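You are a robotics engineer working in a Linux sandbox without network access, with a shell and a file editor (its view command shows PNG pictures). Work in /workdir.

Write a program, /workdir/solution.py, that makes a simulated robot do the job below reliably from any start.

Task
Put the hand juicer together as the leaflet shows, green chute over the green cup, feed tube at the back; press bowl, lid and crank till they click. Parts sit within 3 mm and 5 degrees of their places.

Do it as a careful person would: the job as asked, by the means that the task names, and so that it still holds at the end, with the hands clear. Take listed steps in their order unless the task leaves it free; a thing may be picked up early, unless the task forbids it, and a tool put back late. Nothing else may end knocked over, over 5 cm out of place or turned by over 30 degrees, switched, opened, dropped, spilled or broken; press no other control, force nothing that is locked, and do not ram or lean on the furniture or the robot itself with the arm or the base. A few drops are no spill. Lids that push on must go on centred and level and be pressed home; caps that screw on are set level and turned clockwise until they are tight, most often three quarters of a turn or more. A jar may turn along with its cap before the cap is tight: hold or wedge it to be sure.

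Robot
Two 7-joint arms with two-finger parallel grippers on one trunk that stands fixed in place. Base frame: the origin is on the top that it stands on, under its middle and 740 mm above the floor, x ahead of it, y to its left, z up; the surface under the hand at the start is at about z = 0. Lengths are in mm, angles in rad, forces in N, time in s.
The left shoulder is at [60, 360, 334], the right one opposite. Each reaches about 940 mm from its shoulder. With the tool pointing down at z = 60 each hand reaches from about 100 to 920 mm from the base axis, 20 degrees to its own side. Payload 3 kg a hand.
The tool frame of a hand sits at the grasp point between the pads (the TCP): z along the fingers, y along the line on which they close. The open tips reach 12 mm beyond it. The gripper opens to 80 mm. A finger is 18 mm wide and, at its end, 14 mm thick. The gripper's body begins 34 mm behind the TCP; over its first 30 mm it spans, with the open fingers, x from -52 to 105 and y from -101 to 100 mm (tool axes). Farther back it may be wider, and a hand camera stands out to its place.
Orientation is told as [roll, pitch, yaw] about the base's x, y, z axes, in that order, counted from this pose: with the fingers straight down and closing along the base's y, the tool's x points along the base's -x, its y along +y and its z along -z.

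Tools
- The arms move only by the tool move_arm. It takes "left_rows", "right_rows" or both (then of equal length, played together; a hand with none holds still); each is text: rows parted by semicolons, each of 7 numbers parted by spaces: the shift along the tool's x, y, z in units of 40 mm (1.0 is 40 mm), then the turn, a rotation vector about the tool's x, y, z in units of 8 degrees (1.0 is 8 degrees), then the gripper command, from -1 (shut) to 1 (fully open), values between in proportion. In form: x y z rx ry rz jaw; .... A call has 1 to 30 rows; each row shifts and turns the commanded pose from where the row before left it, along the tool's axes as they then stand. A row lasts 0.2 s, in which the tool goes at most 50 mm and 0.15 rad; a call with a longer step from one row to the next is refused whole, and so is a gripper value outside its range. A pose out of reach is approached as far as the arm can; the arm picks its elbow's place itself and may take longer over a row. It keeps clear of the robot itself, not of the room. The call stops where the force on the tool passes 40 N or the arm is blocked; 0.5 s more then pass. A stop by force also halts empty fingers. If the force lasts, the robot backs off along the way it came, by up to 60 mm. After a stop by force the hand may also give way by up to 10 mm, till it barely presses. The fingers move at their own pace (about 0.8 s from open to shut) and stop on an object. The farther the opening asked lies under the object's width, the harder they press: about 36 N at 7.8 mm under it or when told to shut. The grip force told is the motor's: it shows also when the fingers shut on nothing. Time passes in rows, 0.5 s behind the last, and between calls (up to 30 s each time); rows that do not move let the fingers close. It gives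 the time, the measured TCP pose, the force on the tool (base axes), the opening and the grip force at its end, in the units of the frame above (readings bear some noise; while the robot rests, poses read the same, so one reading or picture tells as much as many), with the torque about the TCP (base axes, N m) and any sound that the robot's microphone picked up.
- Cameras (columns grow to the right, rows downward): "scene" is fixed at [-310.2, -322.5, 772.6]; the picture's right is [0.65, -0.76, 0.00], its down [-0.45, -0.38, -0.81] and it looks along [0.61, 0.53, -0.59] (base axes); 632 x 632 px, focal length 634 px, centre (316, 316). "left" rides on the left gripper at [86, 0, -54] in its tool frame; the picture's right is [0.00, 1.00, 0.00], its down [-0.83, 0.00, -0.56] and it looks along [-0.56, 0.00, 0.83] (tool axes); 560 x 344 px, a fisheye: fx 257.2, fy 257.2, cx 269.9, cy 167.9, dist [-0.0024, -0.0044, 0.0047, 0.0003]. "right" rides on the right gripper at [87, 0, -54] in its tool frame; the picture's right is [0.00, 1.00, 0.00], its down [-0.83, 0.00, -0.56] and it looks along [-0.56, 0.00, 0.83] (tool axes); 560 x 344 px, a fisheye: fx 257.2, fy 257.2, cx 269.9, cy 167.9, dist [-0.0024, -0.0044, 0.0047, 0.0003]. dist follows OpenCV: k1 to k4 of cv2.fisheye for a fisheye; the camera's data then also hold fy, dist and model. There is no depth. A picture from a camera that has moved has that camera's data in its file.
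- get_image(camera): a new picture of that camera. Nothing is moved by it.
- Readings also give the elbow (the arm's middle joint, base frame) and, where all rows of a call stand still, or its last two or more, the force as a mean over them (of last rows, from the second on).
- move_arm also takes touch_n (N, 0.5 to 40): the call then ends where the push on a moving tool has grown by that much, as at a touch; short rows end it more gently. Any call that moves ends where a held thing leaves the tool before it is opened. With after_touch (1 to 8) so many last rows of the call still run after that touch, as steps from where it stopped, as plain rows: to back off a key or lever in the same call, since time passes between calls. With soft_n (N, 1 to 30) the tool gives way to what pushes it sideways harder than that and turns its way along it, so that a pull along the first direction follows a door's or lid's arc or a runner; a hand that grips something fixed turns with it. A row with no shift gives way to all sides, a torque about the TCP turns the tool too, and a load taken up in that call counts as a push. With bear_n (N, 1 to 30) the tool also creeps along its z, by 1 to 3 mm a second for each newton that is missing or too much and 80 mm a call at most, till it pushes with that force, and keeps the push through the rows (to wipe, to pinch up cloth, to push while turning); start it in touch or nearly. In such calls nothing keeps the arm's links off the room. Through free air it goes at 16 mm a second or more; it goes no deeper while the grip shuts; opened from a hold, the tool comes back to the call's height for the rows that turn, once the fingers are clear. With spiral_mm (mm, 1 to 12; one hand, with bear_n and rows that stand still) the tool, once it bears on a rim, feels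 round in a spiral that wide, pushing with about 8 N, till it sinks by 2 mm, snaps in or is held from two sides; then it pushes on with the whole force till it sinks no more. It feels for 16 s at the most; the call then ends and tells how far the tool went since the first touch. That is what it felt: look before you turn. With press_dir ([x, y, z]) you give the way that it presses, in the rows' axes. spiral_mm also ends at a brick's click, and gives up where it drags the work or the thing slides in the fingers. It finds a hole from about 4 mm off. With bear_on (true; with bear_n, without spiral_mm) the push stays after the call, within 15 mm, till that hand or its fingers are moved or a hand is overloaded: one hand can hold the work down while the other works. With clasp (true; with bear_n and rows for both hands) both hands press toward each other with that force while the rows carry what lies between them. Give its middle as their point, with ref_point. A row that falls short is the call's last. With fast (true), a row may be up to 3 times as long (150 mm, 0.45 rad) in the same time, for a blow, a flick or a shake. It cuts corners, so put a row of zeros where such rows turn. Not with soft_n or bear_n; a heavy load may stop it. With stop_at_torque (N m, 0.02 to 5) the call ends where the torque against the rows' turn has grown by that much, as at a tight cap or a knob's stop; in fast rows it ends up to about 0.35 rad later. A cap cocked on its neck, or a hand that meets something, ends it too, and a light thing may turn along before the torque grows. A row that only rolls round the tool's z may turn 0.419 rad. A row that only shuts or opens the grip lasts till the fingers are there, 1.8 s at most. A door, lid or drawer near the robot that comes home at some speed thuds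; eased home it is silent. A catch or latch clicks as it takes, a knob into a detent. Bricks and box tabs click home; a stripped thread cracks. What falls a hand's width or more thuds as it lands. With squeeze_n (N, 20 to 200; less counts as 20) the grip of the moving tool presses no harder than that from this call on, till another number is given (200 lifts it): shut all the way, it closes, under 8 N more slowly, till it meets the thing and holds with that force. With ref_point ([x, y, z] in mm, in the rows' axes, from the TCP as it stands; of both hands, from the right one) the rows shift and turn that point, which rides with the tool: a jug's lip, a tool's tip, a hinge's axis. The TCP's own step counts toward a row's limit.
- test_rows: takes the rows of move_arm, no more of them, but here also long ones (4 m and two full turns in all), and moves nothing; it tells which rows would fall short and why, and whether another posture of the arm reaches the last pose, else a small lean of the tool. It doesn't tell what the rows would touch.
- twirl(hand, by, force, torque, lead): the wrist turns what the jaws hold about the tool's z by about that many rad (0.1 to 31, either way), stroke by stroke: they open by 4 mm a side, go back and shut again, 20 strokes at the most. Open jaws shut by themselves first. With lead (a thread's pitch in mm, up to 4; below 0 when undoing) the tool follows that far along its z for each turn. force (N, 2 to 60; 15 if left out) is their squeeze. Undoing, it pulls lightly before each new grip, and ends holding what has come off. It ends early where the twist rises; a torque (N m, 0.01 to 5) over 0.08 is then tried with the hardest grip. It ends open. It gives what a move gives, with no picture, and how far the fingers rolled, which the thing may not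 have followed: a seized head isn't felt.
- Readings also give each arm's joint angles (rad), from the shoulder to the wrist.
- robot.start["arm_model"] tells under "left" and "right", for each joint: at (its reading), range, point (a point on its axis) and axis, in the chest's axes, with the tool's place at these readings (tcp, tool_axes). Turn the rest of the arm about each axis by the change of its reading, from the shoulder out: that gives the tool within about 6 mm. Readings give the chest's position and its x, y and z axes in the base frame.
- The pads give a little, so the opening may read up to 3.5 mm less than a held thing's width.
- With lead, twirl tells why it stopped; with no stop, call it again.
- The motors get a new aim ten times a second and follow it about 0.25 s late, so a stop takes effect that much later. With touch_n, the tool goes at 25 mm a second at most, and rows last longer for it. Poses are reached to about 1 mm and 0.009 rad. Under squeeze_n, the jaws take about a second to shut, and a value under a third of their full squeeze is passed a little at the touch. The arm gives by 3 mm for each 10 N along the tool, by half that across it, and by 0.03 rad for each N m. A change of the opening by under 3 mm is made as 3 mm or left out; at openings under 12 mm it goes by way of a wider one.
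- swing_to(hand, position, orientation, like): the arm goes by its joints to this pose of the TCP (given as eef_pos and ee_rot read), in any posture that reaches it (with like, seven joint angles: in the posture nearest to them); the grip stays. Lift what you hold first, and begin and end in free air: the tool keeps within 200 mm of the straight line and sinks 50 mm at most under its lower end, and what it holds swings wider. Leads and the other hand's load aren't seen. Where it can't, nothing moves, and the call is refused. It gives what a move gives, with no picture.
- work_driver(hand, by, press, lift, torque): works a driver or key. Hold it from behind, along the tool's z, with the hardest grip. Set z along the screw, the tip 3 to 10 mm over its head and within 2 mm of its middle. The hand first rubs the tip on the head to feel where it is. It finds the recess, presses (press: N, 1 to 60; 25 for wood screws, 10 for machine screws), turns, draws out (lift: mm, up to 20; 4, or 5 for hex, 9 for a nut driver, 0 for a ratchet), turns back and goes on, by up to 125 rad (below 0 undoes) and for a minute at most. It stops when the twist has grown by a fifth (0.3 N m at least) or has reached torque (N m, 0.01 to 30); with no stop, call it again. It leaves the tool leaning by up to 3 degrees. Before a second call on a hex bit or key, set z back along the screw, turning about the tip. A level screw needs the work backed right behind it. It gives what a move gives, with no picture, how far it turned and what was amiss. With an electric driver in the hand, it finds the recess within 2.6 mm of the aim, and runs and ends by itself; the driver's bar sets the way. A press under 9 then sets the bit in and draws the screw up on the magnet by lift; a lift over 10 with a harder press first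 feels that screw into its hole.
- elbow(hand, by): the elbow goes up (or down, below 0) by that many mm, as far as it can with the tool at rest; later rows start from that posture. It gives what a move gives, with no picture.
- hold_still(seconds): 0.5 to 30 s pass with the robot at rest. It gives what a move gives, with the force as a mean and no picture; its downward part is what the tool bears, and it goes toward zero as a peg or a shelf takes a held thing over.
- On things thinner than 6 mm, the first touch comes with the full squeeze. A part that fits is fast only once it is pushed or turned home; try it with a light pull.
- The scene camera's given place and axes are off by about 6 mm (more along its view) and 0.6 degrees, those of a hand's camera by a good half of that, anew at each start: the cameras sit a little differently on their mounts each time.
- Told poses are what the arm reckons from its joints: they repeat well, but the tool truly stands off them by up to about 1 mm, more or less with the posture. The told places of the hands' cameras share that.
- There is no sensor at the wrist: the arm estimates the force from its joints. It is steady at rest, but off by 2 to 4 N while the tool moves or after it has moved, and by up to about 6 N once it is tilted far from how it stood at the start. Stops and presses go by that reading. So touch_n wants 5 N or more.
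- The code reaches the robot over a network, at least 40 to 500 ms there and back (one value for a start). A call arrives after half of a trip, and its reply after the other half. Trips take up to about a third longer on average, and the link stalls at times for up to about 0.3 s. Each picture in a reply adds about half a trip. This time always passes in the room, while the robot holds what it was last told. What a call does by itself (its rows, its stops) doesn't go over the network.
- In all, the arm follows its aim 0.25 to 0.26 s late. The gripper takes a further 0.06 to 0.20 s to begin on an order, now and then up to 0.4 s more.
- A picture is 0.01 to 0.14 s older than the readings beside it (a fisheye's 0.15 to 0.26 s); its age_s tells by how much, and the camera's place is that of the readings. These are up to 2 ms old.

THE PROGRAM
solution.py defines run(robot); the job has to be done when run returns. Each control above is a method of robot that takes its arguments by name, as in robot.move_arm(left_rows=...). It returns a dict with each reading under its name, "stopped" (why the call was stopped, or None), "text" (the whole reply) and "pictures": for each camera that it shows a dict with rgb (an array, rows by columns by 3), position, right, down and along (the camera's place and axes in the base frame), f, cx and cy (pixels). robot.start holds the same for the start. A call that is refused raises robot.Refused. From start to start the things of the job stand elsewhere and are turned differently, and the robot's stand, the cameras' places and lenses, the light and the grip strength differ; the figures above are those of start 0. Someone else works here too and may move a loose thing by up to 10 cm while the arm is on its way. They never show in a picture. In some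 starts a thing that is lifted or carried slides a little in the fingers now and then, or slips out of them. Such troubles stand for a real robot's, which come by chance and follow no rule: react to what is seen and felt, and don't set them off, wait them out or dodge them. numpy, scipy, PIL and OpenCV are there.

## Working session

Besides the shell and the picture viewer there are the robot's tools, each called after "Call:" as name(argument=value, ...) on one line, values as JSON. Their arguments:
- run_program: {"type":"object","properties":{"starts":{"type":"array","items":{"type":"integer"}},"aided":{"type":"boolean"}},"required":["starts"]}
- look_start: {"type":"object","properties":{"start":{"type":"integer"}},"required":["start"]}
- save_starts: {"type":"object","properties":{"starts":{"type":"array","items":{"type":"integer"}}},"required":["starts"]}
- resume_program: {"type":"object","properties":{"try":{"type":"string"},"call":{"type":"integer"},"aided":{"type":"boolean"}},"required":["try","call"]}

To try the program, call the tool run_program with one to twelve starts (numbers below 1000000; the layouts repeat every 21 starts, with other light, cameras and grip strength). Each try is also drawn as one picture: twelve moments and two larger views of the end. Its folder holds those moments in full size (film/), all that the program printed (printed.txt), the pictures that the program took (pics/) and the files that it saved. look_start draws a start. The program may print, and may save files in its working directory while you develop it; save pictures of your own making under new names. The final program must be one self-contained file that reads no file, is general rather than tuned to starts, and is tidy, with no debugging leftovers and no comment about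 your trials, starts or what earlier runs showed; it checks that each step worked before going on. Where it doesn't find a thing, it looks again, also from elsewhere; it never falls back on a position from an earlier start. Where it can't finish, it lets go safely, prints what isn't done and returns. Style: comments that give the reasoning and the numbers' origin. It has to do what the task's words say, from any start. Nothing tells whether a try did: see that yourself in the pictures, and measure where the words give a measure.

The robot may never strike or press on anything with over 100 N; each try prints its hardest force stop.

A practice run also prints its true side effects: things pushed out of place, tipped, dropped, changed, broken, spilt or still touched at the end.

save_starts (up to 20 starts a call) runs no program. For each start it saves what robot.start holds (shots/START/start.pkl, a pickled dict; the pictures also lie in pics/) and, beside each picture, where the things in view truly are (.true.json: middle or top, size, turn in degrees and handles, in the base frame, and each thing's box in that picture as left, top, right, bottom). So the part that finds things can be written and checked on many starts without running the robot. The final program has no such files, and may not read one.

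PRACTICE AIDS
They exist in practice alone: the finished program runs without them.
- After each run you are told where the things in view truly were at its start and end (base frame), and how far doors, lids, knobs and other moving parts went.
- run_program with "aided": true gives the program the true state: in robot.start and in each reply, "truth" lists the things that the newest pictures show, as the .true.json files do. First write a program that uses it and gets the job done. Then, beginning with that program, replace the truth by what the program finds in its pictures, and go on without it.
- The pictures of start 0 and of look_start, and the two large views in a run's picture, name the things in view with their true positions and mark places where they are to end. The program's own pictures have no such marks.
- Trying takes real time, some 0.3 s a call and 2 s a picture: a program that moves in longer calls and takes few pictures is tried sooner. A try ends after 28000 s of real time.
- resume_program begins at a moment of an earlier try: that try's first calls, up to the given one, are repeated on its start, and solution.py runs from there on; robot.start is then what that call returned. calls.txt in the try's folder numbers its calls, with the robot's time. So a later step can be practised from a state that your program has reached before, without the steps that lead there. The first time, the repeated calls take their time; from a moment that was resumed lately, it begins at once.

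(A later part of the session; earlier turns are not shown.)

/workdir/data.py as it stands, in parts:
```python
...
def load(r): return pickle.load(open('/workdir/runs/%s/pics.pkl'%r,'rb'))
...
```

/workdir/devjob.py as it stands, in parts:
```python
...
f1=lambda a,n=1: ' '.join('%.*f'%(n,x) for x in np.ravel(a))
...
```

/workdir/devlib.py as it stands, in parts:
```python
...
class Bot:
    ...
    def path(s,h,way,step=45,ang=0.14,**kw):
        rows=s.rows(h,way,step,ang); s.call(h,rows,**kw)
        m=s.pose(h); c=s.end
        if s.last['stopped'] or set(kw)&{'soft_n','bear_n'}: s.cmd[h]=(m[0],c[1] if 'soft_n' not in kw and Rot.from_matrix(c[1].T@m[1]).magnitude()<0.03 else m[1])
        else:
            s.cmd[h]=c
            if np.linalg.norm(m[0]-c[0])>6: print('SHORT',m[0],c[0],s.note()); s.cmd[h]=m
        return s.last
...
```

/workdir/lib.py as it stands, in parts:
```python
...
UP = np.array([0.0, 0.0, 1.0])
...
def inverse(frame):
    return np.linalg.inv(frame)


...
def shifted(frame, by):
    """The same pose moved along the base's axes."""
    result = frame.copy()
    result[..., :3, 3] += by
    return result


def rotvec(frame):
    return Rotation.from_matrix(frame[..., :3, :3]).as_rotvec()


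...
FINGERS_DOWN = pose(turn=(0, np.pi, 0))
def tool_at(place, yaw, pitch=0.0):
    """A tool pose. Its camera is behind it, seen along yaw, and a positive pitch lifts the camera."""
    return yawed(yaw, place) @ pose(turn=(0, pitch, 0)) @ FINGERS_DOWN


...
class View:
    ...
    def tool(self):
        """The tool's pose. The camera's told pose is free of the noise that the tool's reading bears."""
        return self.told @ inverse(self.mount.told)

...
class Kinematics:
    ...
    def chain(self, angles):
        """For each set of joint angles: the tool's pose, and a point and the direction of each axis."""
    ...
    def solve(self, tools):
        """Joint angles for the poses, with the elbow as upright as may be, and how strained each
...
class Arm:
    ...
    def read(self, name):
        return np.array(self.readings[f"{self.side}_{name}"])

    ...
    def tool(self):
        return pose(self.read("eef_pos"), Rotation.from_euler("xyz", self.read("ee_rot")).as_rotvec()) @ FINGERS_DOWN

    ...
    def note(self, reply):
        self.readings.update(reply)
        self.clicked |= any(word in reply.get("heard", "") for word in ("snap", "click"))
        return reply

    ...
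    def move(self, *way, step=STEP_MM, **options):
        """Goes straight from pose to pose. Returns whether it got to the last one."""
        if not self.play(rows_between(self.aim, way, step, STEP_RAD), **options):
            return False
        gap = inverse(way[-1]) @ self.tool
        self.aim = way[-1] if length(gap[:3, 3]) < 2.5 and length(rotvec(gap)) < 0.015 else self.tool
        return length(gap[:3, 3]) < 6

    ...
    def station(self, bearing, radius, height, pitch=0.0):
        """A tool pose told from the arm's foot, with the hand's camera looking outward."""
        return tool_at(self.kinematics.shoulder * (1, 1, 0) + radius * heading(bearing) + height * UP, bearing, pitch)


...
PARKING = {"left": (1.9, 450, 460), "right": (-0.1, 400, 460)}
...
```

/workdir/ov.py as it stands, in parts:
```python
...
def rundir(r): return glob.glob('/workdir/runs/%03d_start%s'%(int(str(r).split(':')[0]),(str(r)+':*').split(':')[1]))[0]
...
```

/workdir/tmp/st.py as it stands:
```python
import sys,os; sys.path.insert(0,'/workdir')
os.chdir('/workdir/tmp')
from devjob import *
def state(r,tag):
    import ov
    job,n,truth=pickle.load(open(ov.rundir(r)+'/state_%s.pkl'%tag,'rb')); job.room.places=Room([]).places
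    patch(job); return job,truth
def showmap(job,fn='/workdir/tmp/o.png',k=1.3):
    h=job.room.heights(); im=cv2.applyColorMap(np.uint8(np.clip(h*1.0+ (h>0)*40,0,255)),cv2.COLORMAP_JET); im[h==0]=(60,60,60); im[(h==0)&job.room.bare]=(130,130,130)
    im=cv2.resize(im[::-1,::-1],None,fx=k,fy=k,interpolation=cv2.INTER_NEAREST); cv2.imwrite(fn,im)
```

View /workdir/runs/020_start6/film.png

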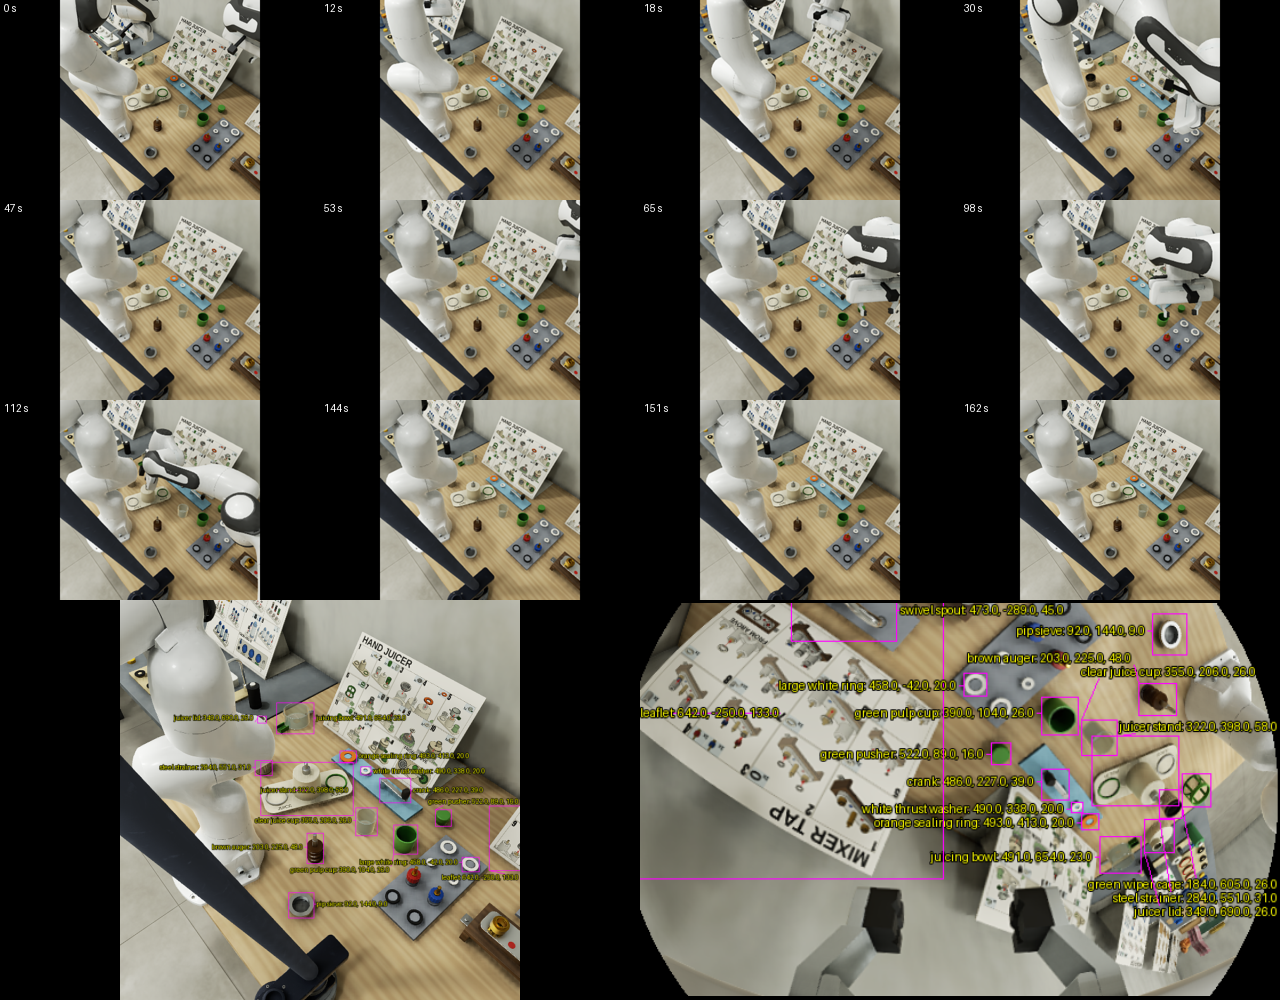

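```bash
cd /workdir && sed -n 16,40p runs/020_start6/log.txt | cut -c1-230; tail -12 runs/020_start6/calls.txt | cut -c1-200; ls runs/020_start6/film
```

```text
== clear call 53 t68 real 95
  plan stand right grip 0 cost 2.6 lean 0.30 0.29 to 328 392 0
    sight confirm stand [16] merit 0.27 score 0.69 at 286.5 400.9 -0.3 step -0.6 -0.5 -0.8 err -0.5 -1.1 -0.3 y-0.6
    fit fit_near [16] score 0.69 shown 0.65 step -0.6 -0.5 -0.4 / -0.1 -0.0 -0.2
  refind stand [16] True 286 401 -0 tilt 0.0 err -0.5 -1.0 -0.4 y-0.6
      #59 t111 r {'touch_n': 6.0} pos 287.4 401.3 135.3 F -1.0 -0.4 -0.5 w 38.4   []
    sight confirm stand [16, 17] merit 0.29 score 0.67 at 286.7 400.8 0.2 step 0.1 -0.1 0.5 err -0.3 -1.2 0.2 y-0.7
    fit fit_near [16, 17] score 0.67 shown 0.65 step 0.2 -0.0 0.2 / -0.2 -0.1 -0.1
  refind stand [16, 17] True 287 401 0 tilt 0.0 err -0.3 -1.1 0.2 y-0.7
      #62 t115 r {'touch_n': 6.0} pos 288.2 401.9 96.4 F -0.7 -1.4 1.2 w 38.4   []
      #63 t116 r {'squeeze_n': 200} pos 288.4 401.5 96.6 F -1.3 -2.2 1.5 w 21.7   []
    sight confirm stand [18] merit 0.20 score 0.47 at 321.2 397.1 0.2 step -2.0 1.7 -0.6 err -0.8 -0.9 0.2 y-17.6
    fit fit_near [18] score 0.47 shown 0.67 step -2.4 -0.0 0.1 / -0.0 -0.0 1.1
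    fit fit_near [18] score 0.48 shown 0.68 step -2.4 0.1 0.1 / 0.1 -0.0 3.0
    fit fit_near [18] score 0.69 shown 0.75 step 1.3 -0.6 0.2 / -0.3 -0.1 -1.2
    fit fit_near [18] score 0.25 shown 0.78 step -3.5 18.8 -0.2 / 0.1 -0.1 0.9
    fit fit_near [18] score 0.16 shown 1.00 step 5.9 -1.0 0.6 / 0.0 0.1 1.1
    fit fit_near [18] score 0.69 shown 0.75 step 4.6 -1.6 0.2 / -0.3 -0.1 -1.5
    fit fit_near [18] score 0.10 shown 0.97 step 2.5 -0.3 -0.2 / 0.0 0.0 -0.2
    fit fit_near [18] score 0.15 shown 1.00 step -1.4 -2.2 1.0 / 0.0 -0.1 -3.3
  refind stand [18] True 321 397 0 tilt 0.0 err -0.7 -1.4 0.2 y0.1
== clear cup call 68 t124 real 179
      #69 t144 r {} pos 458.7 -103.3 427.8 F -0.6 -0.9 -0.2 w 38.5 stopped in row 22 (right hand): the arm was blocked (forearm on something outside)  ['the right forearm leant on something, up to 113 N']
  !! the right arm didn't get to [ 458. -400.  460.]
== clear cup call 69 t144 real 191
66 123.0 s move_arm
67 123.9 s move_arm
68 124.1 s get_image
69 143.7 s move_arm
70 146.9 s move_arm
71 149.1 s move_arm
72 151.5 s move_arm
73 153.6 s move_arm
74 156.1 s move_arm
75 158.6 s move_arm
76 161.0 s move_arm
77 162.2 s move_arm
00_0s.png
01_12s.png
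02_18s.png
03_30s.png
04_47s.png
05_53s.png
06_65s.png
07_98s.png
08_112s.png
09_144s.png
10_151s.png
11_162s.png
```

```bash
cd /workdir && cat > solution.py <<'E'
import sys; sys.path.insert(0,'/workdir')
import numpy as np
def run(robot):
    s=robot.start
    for k in s:
        if k.startswith('right') or k=='stopped': print(k,s[k])
E
```

```text
(no output)
```

Call:
resume_program(try="020_start6", call=69, aided=true)

```text
start 6: the program ran to its end; ended at 144 s after 0 calls; force stops 0; side effects: none; picture: runs/022_start6/film.png
truly, at the start (base frame, mm): juicer stand middle [287.0, 402.0, 58.0], turned -18.0 degrees; clear juice cup middle [355.0, 206.0, 26.0], turned 64.0 degrees; green pulp cup middle [390.0, 104.0, 26.0], turned -78.0 degrees; pip sieve middle [92.0, 144.0, 9.0], turned -38.0 degrees; orange sealing ring middle [493.0, 413.0, 20.0], turned -92.0 degrees; green wiper cage middle [184.0, 605.0, 26.0], turned -56.0 degrees; steel strainer middle [284.0, 551.0, 31.0], turned 177.0 degrees; brown auger middle [203.0, 225.0, 48.0], turned 59.0 degrees; white thrust washer middle [490.0, 338.0, 20.0], turned -92.0 degrees; green pusher middle [522.0, 89.0, 16.0], turned 94.0 degrees; juicing bowl middle [491.0, 654.0, 23.0], turned -179.0 degrees; juicer lid middle [349.0, 690.0, 26.0], turned -96.0 degrees; crank middle [486.0, 227.0, 39.0], turned -92.0 degrees; white cartridge middle [341.0, 810.0, 44.0], turned -90.0 degrees; black cartridge middle [441.0, 810.0, 44.0], turned -90.0 degrees; large white ring middle [458.0, 22.0, 20.0], turned -90.0 degrees
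truly, at the end (base frame, mm): juicer stand middle [322.0, 398.0, 58.0], turned -23.0 degrees; clear juice cup middle [355.0, 206.0, 26.0], turned 64.0 degrees; green pulp cup middle [390.0, 104.0, 26.0], turned -78.0 degrees; pip sieve middle [92.0, 144.0, 9.0], turned -38.0 degrees; orange sealing ring middle [493.0, 413.0, 20.0], turned -92.0 degrees; green wiper cage middle [184.0, 605.0, 26.0], turned -56.0 degrees; steel strainer middle [284.0, 551.0, 31.0], turned 177.0 degrees; brown auger middle [203.0, 225.0, 48.0], turned 59.0 degrees; white thrust washer middle [490.0, 338.0, 20.0], turned -92.0 degrees; green pusher middle [522.0, 89.0, 16.0], turned 94.0 degrees; juicing bowl middle [491.0, 654.0, 23.0], turned -179.0 degrees; juicer lid middle [349.0, 690.0, 26.0], turned -96.0 degrees; crank middle [486.0, 227.0, 39.0], turned -92.0 degrees; large white ring middle [458.0, -42.0, 20.0], turned -90.0 degrees; leaflet middle [642.0, -250.0, 133.0], turned -90.0 degrees; small white ring middle [393.0, -42.0, 20.0], turned -90.0 degrees
stopped stopped in row 22 (right hand): the arm was blocked (forearm on something outside); the commanded pose is now the measured one
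right_eef_pos [458.7, -103.5, 427.8]
right_ee_rot [0.068, -0.1, 0.812]
right_ft_force [-0.6, -0.9, -0.2]
right_moment [0.17, -0.08, 0.0]
right_width 38.5
right_grasp_force 0.1
right_joint angles [-1.384, 0.668, 2.169, 2.162, -0.492, 1.311, 0.164]
right_elbow [155.9, -504.0, 611.0]
right joints allow a turn about the tool's z of [2.269, -4.363]
```

```bash
cd /workdir && cat > tmp/c9.py <<'E'
from st import *
import glob,ov
for r in ('20:6','19:0','21:9','15:5'):
  rows=[]
  for f in glob.glob(ov.rundir(r)+'/state_*.pkl'):
    job,n,truth=pickle.load(open(f,'rb'))
    if r=='20:6' and n>69: continue
    a=job.busy; q=a.read('joint angles'); s=a.kinematics.solve(a.tool[None])[0][0]
    e=a.kinematics.chain(s[None])[1][0,3]
    rows.append((n,a.side[0],f1(a.tool[:3,3],0),'| q',f1(q,2),'| mine',f1(s,2),'| elbow',f1(a.read('elbow'),0),'/',f1(e,0)))
  for x in sorted(rows): print(r,*x)
print(a.kinematics.low,a.kinematics.high)
E
cd tmp; python3 c9.py
```

```text
20:6 53 r 269 -19 321 | q 0.89 0.02 0.12 2.05 0.03 1.77 0.05 | mine 1.00 0.02 -0.00 2.05 0.03 1.77 0.05 | elbow 109 -285 648 / 108 -285 648
20:6 68 r 328 393 167 | q 0.60 1.22 1.06 1.12 -0.84 1.05 -0.65 | mine 1.17 0.91 0.03 1.16 0.27 0.91 -1.10 | elbow 275 -125 404 / 176 -83 464
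20:6 69 r 459 -103 428 | q -1.38 0.67 2.17 2.16 -0.49 1.31 0.16 | mine 0.55 -0.32 -0.01 2.19 0.10 1.20 -0.31 | elbow 156 -504 611 / 42 -372 660
19:0 94 r 224 112 83 | q 1.02 0.34 0.20 2.38 -0.14 0.45 0.55 | mine 1.24 0.33 0.00 2.38 0.01 0.44 0.44 | elbow 141 -197 605 / 119 -189 606
19:0 113 r 348 262 129 | q 0.72 0.73 0.50 1.63 -0.43 0.90 -2.80 | mine 1.14 0.66 -0.00 1.65 -0.01 0.84 -3.05 | elbow 233 -156 521 / 168 -125 533
19:0 132 r 348 88 129 | q 0.94 0.28 0.06 2.29 -0.02 0.57 -0.03 | mine 1.00 0.28 0.00 2.29 0.01 0.57 -0.05 | elbow 155 -222 614 / 150 -219 614
19:0 150 r 348 260 145 | q 0.76 0.90 0.58 1.27 -0.48 1.41 0.07 | mine 1.15 0.81 -0.00 1.29 -0.05 1.34 -0.14 | elbow 239 -126 475 / 177 -99 491
19:0 168 r 348 173 166 | q 0.56 0.62 0.65 1.73 -0.51 1.24 -0.15 | mine 1.11 0.51 -0.00 1.75 -0.14 1.15 -0.38 | elbow 234 -192 553 / 160 -156 569
19:0 195 r 347 173 156 | q 0.47 0.49 0.64 2.00 -0.40 0.77 0.28 | mine 1.07 0.40 0.00 2.02 0.01 0.72 0.01 | elbow 223 -223 582 / 154 -186 594
19:0 213 r 369 145 218 | q 0.11 0.97 1.19 1.53 -0.51 1.62 -2.28 | mine 0.95 0.55 0.00 1.55 0.21 1.53 -2.76 | elbow 328 -254 488 / 197 -169 561
19:0 234 r 347 176 229 | q 0.30 1.00 1.15 1.36 -0.58 1.78 -2.48 | mine 1.03 0.63 0.00 1.39 0.12 1.65 -2.92 | elbow 309 -204 476 / 189 -143 541
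19:0 252 r 348 175 256 | q -1.02 -0.56 1.97 1.91 0.58 1.07 -0.34 | mine 1.08 0.25 -0.00 1.94 -0.01 0.95 0.05 | elbow 23 -153 584 / 135 -220 619
19:0 270 r 349 174 235 | q -1.14 -0.48 2.13 1.95 0.49 0.98 -1.08 | mine 1.08 0.28 -0.00 1.97 -0.01 0.89 -0.75 | elbow 46 -162 593 / 138 -214 616
19:0 296 r 346 176 182 | q -1.00 -0.84 1.91 1.92 0.93 1.10 0.52 | mine 1.08 0.36 0.00 1.99 0.01 0.79 1.07 | elbow -12 -104 524 / 149 -194 601
19:0 314 r 374 174 263 | q -1.02 -0.76 1.82 1.83 0.78 1.21 0.57 | mine 1.04 0.28 -0.00 1.88 -0.01 0.99 1.06 | elbow 6 -121 550 / 144 -215 614
21:9 53 r 270 -19 320 | q 0.58 0.03 0.42 2.05 0.03 1.77 0.06 | mine 1.00 0.03 -0.00 2.05 0.03 1.77 0.05 | elbow 112 -285 648 / 109 -284 647
21:9 75 r 427 -130 86 | q -0.56 0.68 1.11 2.31 -0.74 1.06 -2.82 | mine 0.57 0.30 -0.00 2.36 -0.05 0.84 -3.32 | elbow 291 -419 557 / 204 -267 612
21:9 97 r 318 152 129 | q -1.23 -0.76 2.21 1.84 0.63 1.21 -0.37 | mine 1.10 0.50 0.00 1.88 0.02 1.06 0.02 | elbow 38 -100 530 / 161 -161 572
21:9 119 r 321 -21 128 | q -1.07 -0.13 2.03 2.63 0.26 0.47 -1.38 | mine 0.92 0.05 -0.00 2.64 -0.00 0.46 -1.19 | elbow 88 -257 643 / 120 -282 645
21:9 125 l 305 723 112 | q -0.36 0.23 -0.56 2.44 -0.09 0.75 -0.58 | mine -0.92 0.20 -0.01 2.43 -0.26 0.77 -0.46 | elbow 177 450 626 / 146 474 628
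21:9 130 l 305 722 112 | q -0.35 0.21 -0.55 2.48 -0.20 0.68 -0.73 | mine -0.90 0.18 -0.01 2.47 -0.36 0.71 -0.61 | elbow 171 447 629 / 144 469 630
21:9 139 l 310 724 24 | q -0.43 0.48 -0.44 2.43 -0.06 0.48 -0.79 | mine -0.87 0.43 -0.06 2.41 -0.43 0.53 -0.52 | elbow 237 480 581 / 189 521 587
21:9 144 l 313 723 110 | q -0.37 0.19 -0.61 2.54 0.80 0.58 0.94 | mine -1.03 0.15 0.03 2.56 0.63 0.51 1.06 | elbow 160 450 632 / 128 469 634
21:9 153 l 301 724 24 | q -0.51 0.47 -0.46 2.43 1.02 0.59 0.47 | mine -1.12 0.41 0.11 2.47 0.66 0.41 0.71 | elbow 224 494 583 / 155 537 591
21:9 158 l 299 722 112 | q -0.61 0.16 -0.42 2.53 0.62 0.64 -2.34 | mine -1.06 0.14 0.02 2.54 0.52 0.60 -2.27 | elbow 143 459 634 / 123 470 635
21:9 178 l 222 720 260 | q -0.77 -0.21 -0.37 2.44 -0.07 1.20 0.07 | mine -1.14 -0.19 0.00 2.44 -0.00 1.19 0.00 | elbow 47 389 659 / 68 379 660
15:5 53 r 268 -19 318 | q 0.74 0.02 0.26 2.06 0.03 1.76 0.05 | mine 1.01 0.02 -0.00 2.06 0.03 1.76 0.04 | elbow 110 -285 648 / 108 -284 648
15:5 74 r 350 163 134 | q 0.84 0.44 0.23 2.03 -0.15 0.70 -0.94 | mine 1.06 0.43 0.00 2.03 0.00 0.70 -1.04 | elbow 185 -193 586 / 160 -180 587
15:5 95 r 352 -8 128 | q 0.64 0.12 0.23 2.55 -0.06 0.46 -1.18 | mine 0.88 0.12 -0.00 2.55 -0.00 0.46 -1.22 | elbow 143 -275 638 / 136 -269 638
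15:5 116 r 350 163 145 | q 0.82 0.41 0.25 2.04 -0.16 0.71 0.12 | mine 1.07 0.40 -0.00 2.04 -0.01 0.71 0.02 | elbow 182 -199 591 / 156 -185 592
15:5 137 r 351 78 164 | q 0.58 0.21 0.40 2.31 -0.13 0.64 -0.51 | mine 0.98 0.19 0.00 2.31 0.01 0.64 -0.61 | elbow 159 -257 628 / 138 -243 629
15:5 165 l 352 76 156 | q 0.49 -0.08 0.29 2.71 0.04 0.51 -1.33 | mine 0.77 -0.08 0.00 2.71 -0.01 0.51 -1.30 | elbow 95 315 656 / 101 320 656
15:5 192 r 326 105 217 | q -0.00 0.57 1.15 1.96 -0.43 1.28 -2.59 | mine 1.03 0.27 0.00 1.98 0.07 1.20 -2.96 | elbow 260 -285 581 / 144 -220 617
15:5 214 r 351 79 226 | q 0.42 0.09 0.57 2.26 -0.08 0.81 -0.54 | mine 0.99 0.08 -0.00 2.26 -0.01 0.81 -0.59 | elbow 132 -279 642 / 119 -270 642
15:5 235 r 351 79 256 | q 0.48 0.04 0.51 2.24 -0.02 0.88 -1.90 | mine 0.98 0.03 0.00 2.24 0.01 0.88 -1.92 | elbow 116 -286 647 / 111 -283 647
[-2.86 -1.73 -2.86  0.1  -2.86 -0.58 -3.65] [2.86 1.73 2.86 3.04 2.86 3.12 2.08]
```

```bash
cd /workdir && cat > solution.py <<'E'
import sys,time; sys.path.insert(0,'/workdir')
import pickle
from lib import *
f1=lambda a,n=1: ' '.join('%.*f'%(n,x) for x in np.ravel(a))
def run(robot):
    job=pickle.load(open('/workdir/runs/020_start6/state_clear_cup.pkl','rb'))[0]
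    a=job.arms[1]; a.robot=robot; a.readings.update(robot.start); a.aim=a.tool; K=a.kinematics
    T=[time.time()]
    def show(tag,r=None):
        if r: a.note(r)
        print(tag,'t%.1f real %.1f'%(a.readings['clock'],time.time()-T[0]),f1(a.tool[:3,3]),'| q',f1(a.read('joint angles'),2),'| mine',f1(K.solve(a.tool[None])[0][0],2),'| e',f1(a.read('elbow'),0),a.readings['stopped'],[k for k in r or () if k not in robot.start]); T[0]=time.time()
    def swing(goal,tag):
        q=K.solve(goal[None])[0][0]
        try:
            r=robot.swing_to(hand='right',position=list(goal[:3,3]),orientation=list(Rotation.from_matrix((goal@inverse(FINGERS_DOWN))[:3,:3]).as_euler('xyz')),like=list(q))
            show(tag,r); print('    gap',f1((a.tool-goal)[:3,3]),f1(rotvec(inverse(goal)@a.tool),3)); a.aim=goal; return r
        except robot.Refused as e: print(tag,'refused',e)
    show('start')
    r=robot.elbow(hand='right',by=200); show('elbow',r); print(r['text'][:300])
    r=swing(a.station(0.6,500,400),'swing1')
    if r: print(r['text'][:300])
    swing(tool_at((348,175,280),-2.0,0.5),'far rolled')
    a.move(shifted(a.aim,-50*UP),touch_n=6); show('down')
    a.move(shifted(a.aim,50*UP)); show('up')
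    show('elbow',robot.elbow(hand='right',by=200))
    swing(tool_at((330,390,260),0.3,0.3),'farther')
    a.move(shifted(a.aim,-60*UP),touch_n=6); show('down')
    a.move(shifted(a.aim,60*UP)); show('up')
    swing(tool_at((200,-20,220),2.5,0.0),'near')
    a.move(shifted(a.aim,-60*UP),touch_n=6); show('down')
    a.move(shifted(a.aim,60*UP)); show('up')
    swing(a.station(*PARKING['right']),'park')
E
```

```text
(no output)
```

Call:
resume_program(try="020_start6", call=69, aided=true)

```text
start 6: the program ran to its end; ended at 177 s after 13 calls; force stops 0; side effects: none; picture: runs/023_start6/film.png
truly, at the start (base frame, mm): juicer stand middle [287.0, 402.0, 58.0], turned -18.0 degrees; clear juice cup middle [355.0, 206.0, 26.0], turned 64.0 degrees; green pulp cup middle [390.0, 104.0, 26.0], turned -78.0 degrees; pip sieve middle [92.0, 144.0, 9.0], turned -38.0 degrees; orange sealing ring middle [493.0, 413.0, 20.0], turned -92.0 degrees; green wiper cage middle [184.0, 605.0, 26.0], turned -56.0 degrees; steel strainer middle [284.0, 551.0, 31.0], turned 177.0 degrees; brown auger middle [203.0, 225.0, 48.0], turned 59.0 degrees; white thrust washer middle [490.0, 338.0, 20.0], turned -92.0 degrees; green pusher middle [522.0, 89.0, 16.0], turned 94.0 degrees; juicing bowl middle [491.0, 654.0, 23.0], turned -179.0 degrees; juicer lid middle [349.0, 690.0, 26.0], turned -96.0 degrees; crank middle [486.0, 227.0, 39.0], turned -92.0 degrees; white cartridge middle [341.0, 810.0, 44.0], turned -90.0 degrees; black cartridge middle [441.0, 810.0, 44.0], turned -90.0 degrees; large white ring middle [458.0, 22.0, 20.0], turned -90.0 degrees
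truly, at the end (base frame, mm): juicer stand middle [322.0, 398.0, 58.0], turned -23.0 degrees; clear juice cup middle [355.0, 206.0, 26.0], turned 64.0 degrees; green pulp cup middle [390.0, 104.0, 26.0], turned -78.0 degrees; pip sieve middle [92.0, 144.0, 9.0], turned -38.0 degrees; orange sealing ring middle [493.0, 413.0, 20.0], turned -92.0 degrees; green wiper cage middle [184.0, 605.0, 26.0], turned -56.0 degrees; steel strainer middle [284.0, 551.0, 31.0], turned 177.0 degrees; brown auger middle [203.0, 225.0, 48.0], turned 59.0 degrees; white thrust washer middle [490.0, 338.0, 20.0], turned -92.0 degrees; green pusher middle [522.0, 89.0, 16.0], turned 94.0 degrees; juicing bowl middle [491.0, 654.0, 23.0], turned -179.0 degrees; juicer lid middle [349.0, 690.0, 26.0], turned -96.0 degrees; crank middle [486.0, 227.0, 39.0], turned -92.0 degrees; swivel spout middle [473.0, -289.0, 45.0], turned 180.0 degrees; valve shroud middle [428.0, -445.0, 23.0], turned -90.0 degrees; leaflet middle [642.0, -250.0, 133.0], turned -90.0 degrees

left_eef_pos: [-82.2, 785.4, 462.5]
left_ee_rot: [0.004, -0.004, 1.895]
left_ft_force: [1.1, -1.8, 1.8]
left_moment: [0.18, 0.18, 0.18]
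left_width: 80.0
left_grasp_force: 0.0
left_joint angles: [-1.286, -0.415, -0.501, 2.107, -0.201, 1.403, 0.18]
left_elbow: [5.1, 312.0, 652.0]
right_ee
swing1 t151.2 real 2.4 472.8 -78.0 400.4 | q 0.56 -0.19 0.04 2.10 0.00 1.23 -0.00 | mine 0.60 -0.19 0.00 2.10 -0.00 1.23 0.00 | e 77 -345 660 None []
    gap -0.1 -0.2 0.4 0.004 0.000 -0.000
clock: 151.2
left_eef_pos: [-82.1, 785.4, 462.5]
left_ee_rot: [0.004, -0.004, 1.895]
left_ft_force: [0.7, 0.8, 0.4]
left_moment: [-0.08, 0.16, 0.21]
left_width: 80.0
left_grasp_force: 0.1
left_joint angles: [-1.285, -0.415, -0.501, 2.107, -0.201, 1.405, 0.18]
left_elbow: [5.1, 312.0, 652.0]
right_ee
far rolled t156.6 real 2.2 347.7 175.0 279.7 | q 1.06 0.08 0.03 2.31 0.10 0.25 -3.29 | mine 1.08 0.08 0.00 2.31 0.11 0.25 -3.30 | e 111 -265 642 None []
    gap -0.3 0.0 -0.3 0.001 0.003 0.003
down t159.3 real 1.4 348.3 174.6 230.2 | q 1.03 0.18 0.06 2.33 0.13 0.13 -3.32 | mine 1.07 0.18 0.02 2.33 0.15 0.13 -3.34 | e 126 -240 630 None []
up t160.4 real 0.5 348.0 174.3 280.0 | q 1.02 0.08 0.06 2.31 0.10 0.26 -3.29 | mine 1.08 0.08 0.00 2.31 0.11 0.25 -3.30 | e 112 -266 643 None []
elbow t161.4 real 0.4 348.0 174.4 279.9 | q 1.02 0.08 0.06 2.31 0.10 0.26 -3.29 | mine 1.08 0.08 0.00 2.31 0.11 0.25 -3.30 | e 112 -266 642 None ['right hand out of reach, approached as far as the arm can']
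farther refused it found no way there; nothing moved
down t164.7 real 1.5 348.3 174.6 220.1 | q 1.09 0.20 0.01 2.33 0.18 0.11 -3.36 | mine 1.06 0.20 0.03 2.33 0.16 0.11 -3.34 | e 126 -232 627 None []
up t165.9 real 0.5 347.7 174.9 280.3 | q 1.10 0.08 -0.01 2.31 0.11 0.26 -3.29 | mine 1.08 0.08 0.00 2.31 0.11 0.26 -3.29 | e 110 -265 643 None []
near t169.4 real 1.9 199.9 -20.8 219.6 | q 1.16 -0.37 0.02 2.79 0.01 0.73 -1.33 | mine 1.18 -0.37 0.00 2.79 -0.01 0.73 -1.31 | e 43 -394 658 None []
    gap -0.1 -0.8 -0.4 0.002 0.004 -0.001
down t172.5 real 1.3 200.1 -20.1 160.0 | q 1.15 -0.20 0.03 2.83 0.01 0.52 -1.33 | mine 1.18 -0.20 0.00 2.83 -0.00 0.51 -1.32 | e 65 -342 660 None []
up t173.6 real 0.5 199.8 -20.7 219.9 | q 1.15 -0.38 0.03 2.79 0.01 0.73 -1.33 | mine 1.18 -0.37 0.00 2.79 -0.00 0.73 -1.32 | e 42 -394 658 None []
park t176.5 real 1.2 458.0 -400.6 460.0 | q -0.09 -0.51 -0.01 2.25 -0.01 1.40 0.00 | mine -0.10 -0.51 0.00 2.25 -0.00 1.40 0.00 | e -21 -353 650 None []
    gap -0.2 -0.6 0.0 0.002 -0.004 0.001
```

```bash
cd /workdir && ls && wc -l src/*
```

```text
__pycache__
build.py
data.py
devjob.py
devlib.py
dv.py
ed.py
lib.py
mont.py
ov.py
par.sh
pics
runs
rz.py
shots
sm.py
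solution.py
src
start0
tmp
vis.py
  101 src/a_head.py
  206 src/b_shapes.py
   72 src/c_models.py
  284 src/d_view.py
  147 src/e_find.py
  179 src/f_arm.py
  137 src/g_room.py
  146 src/h_plan.py
  522 src/i_job.py
 1794 total
```

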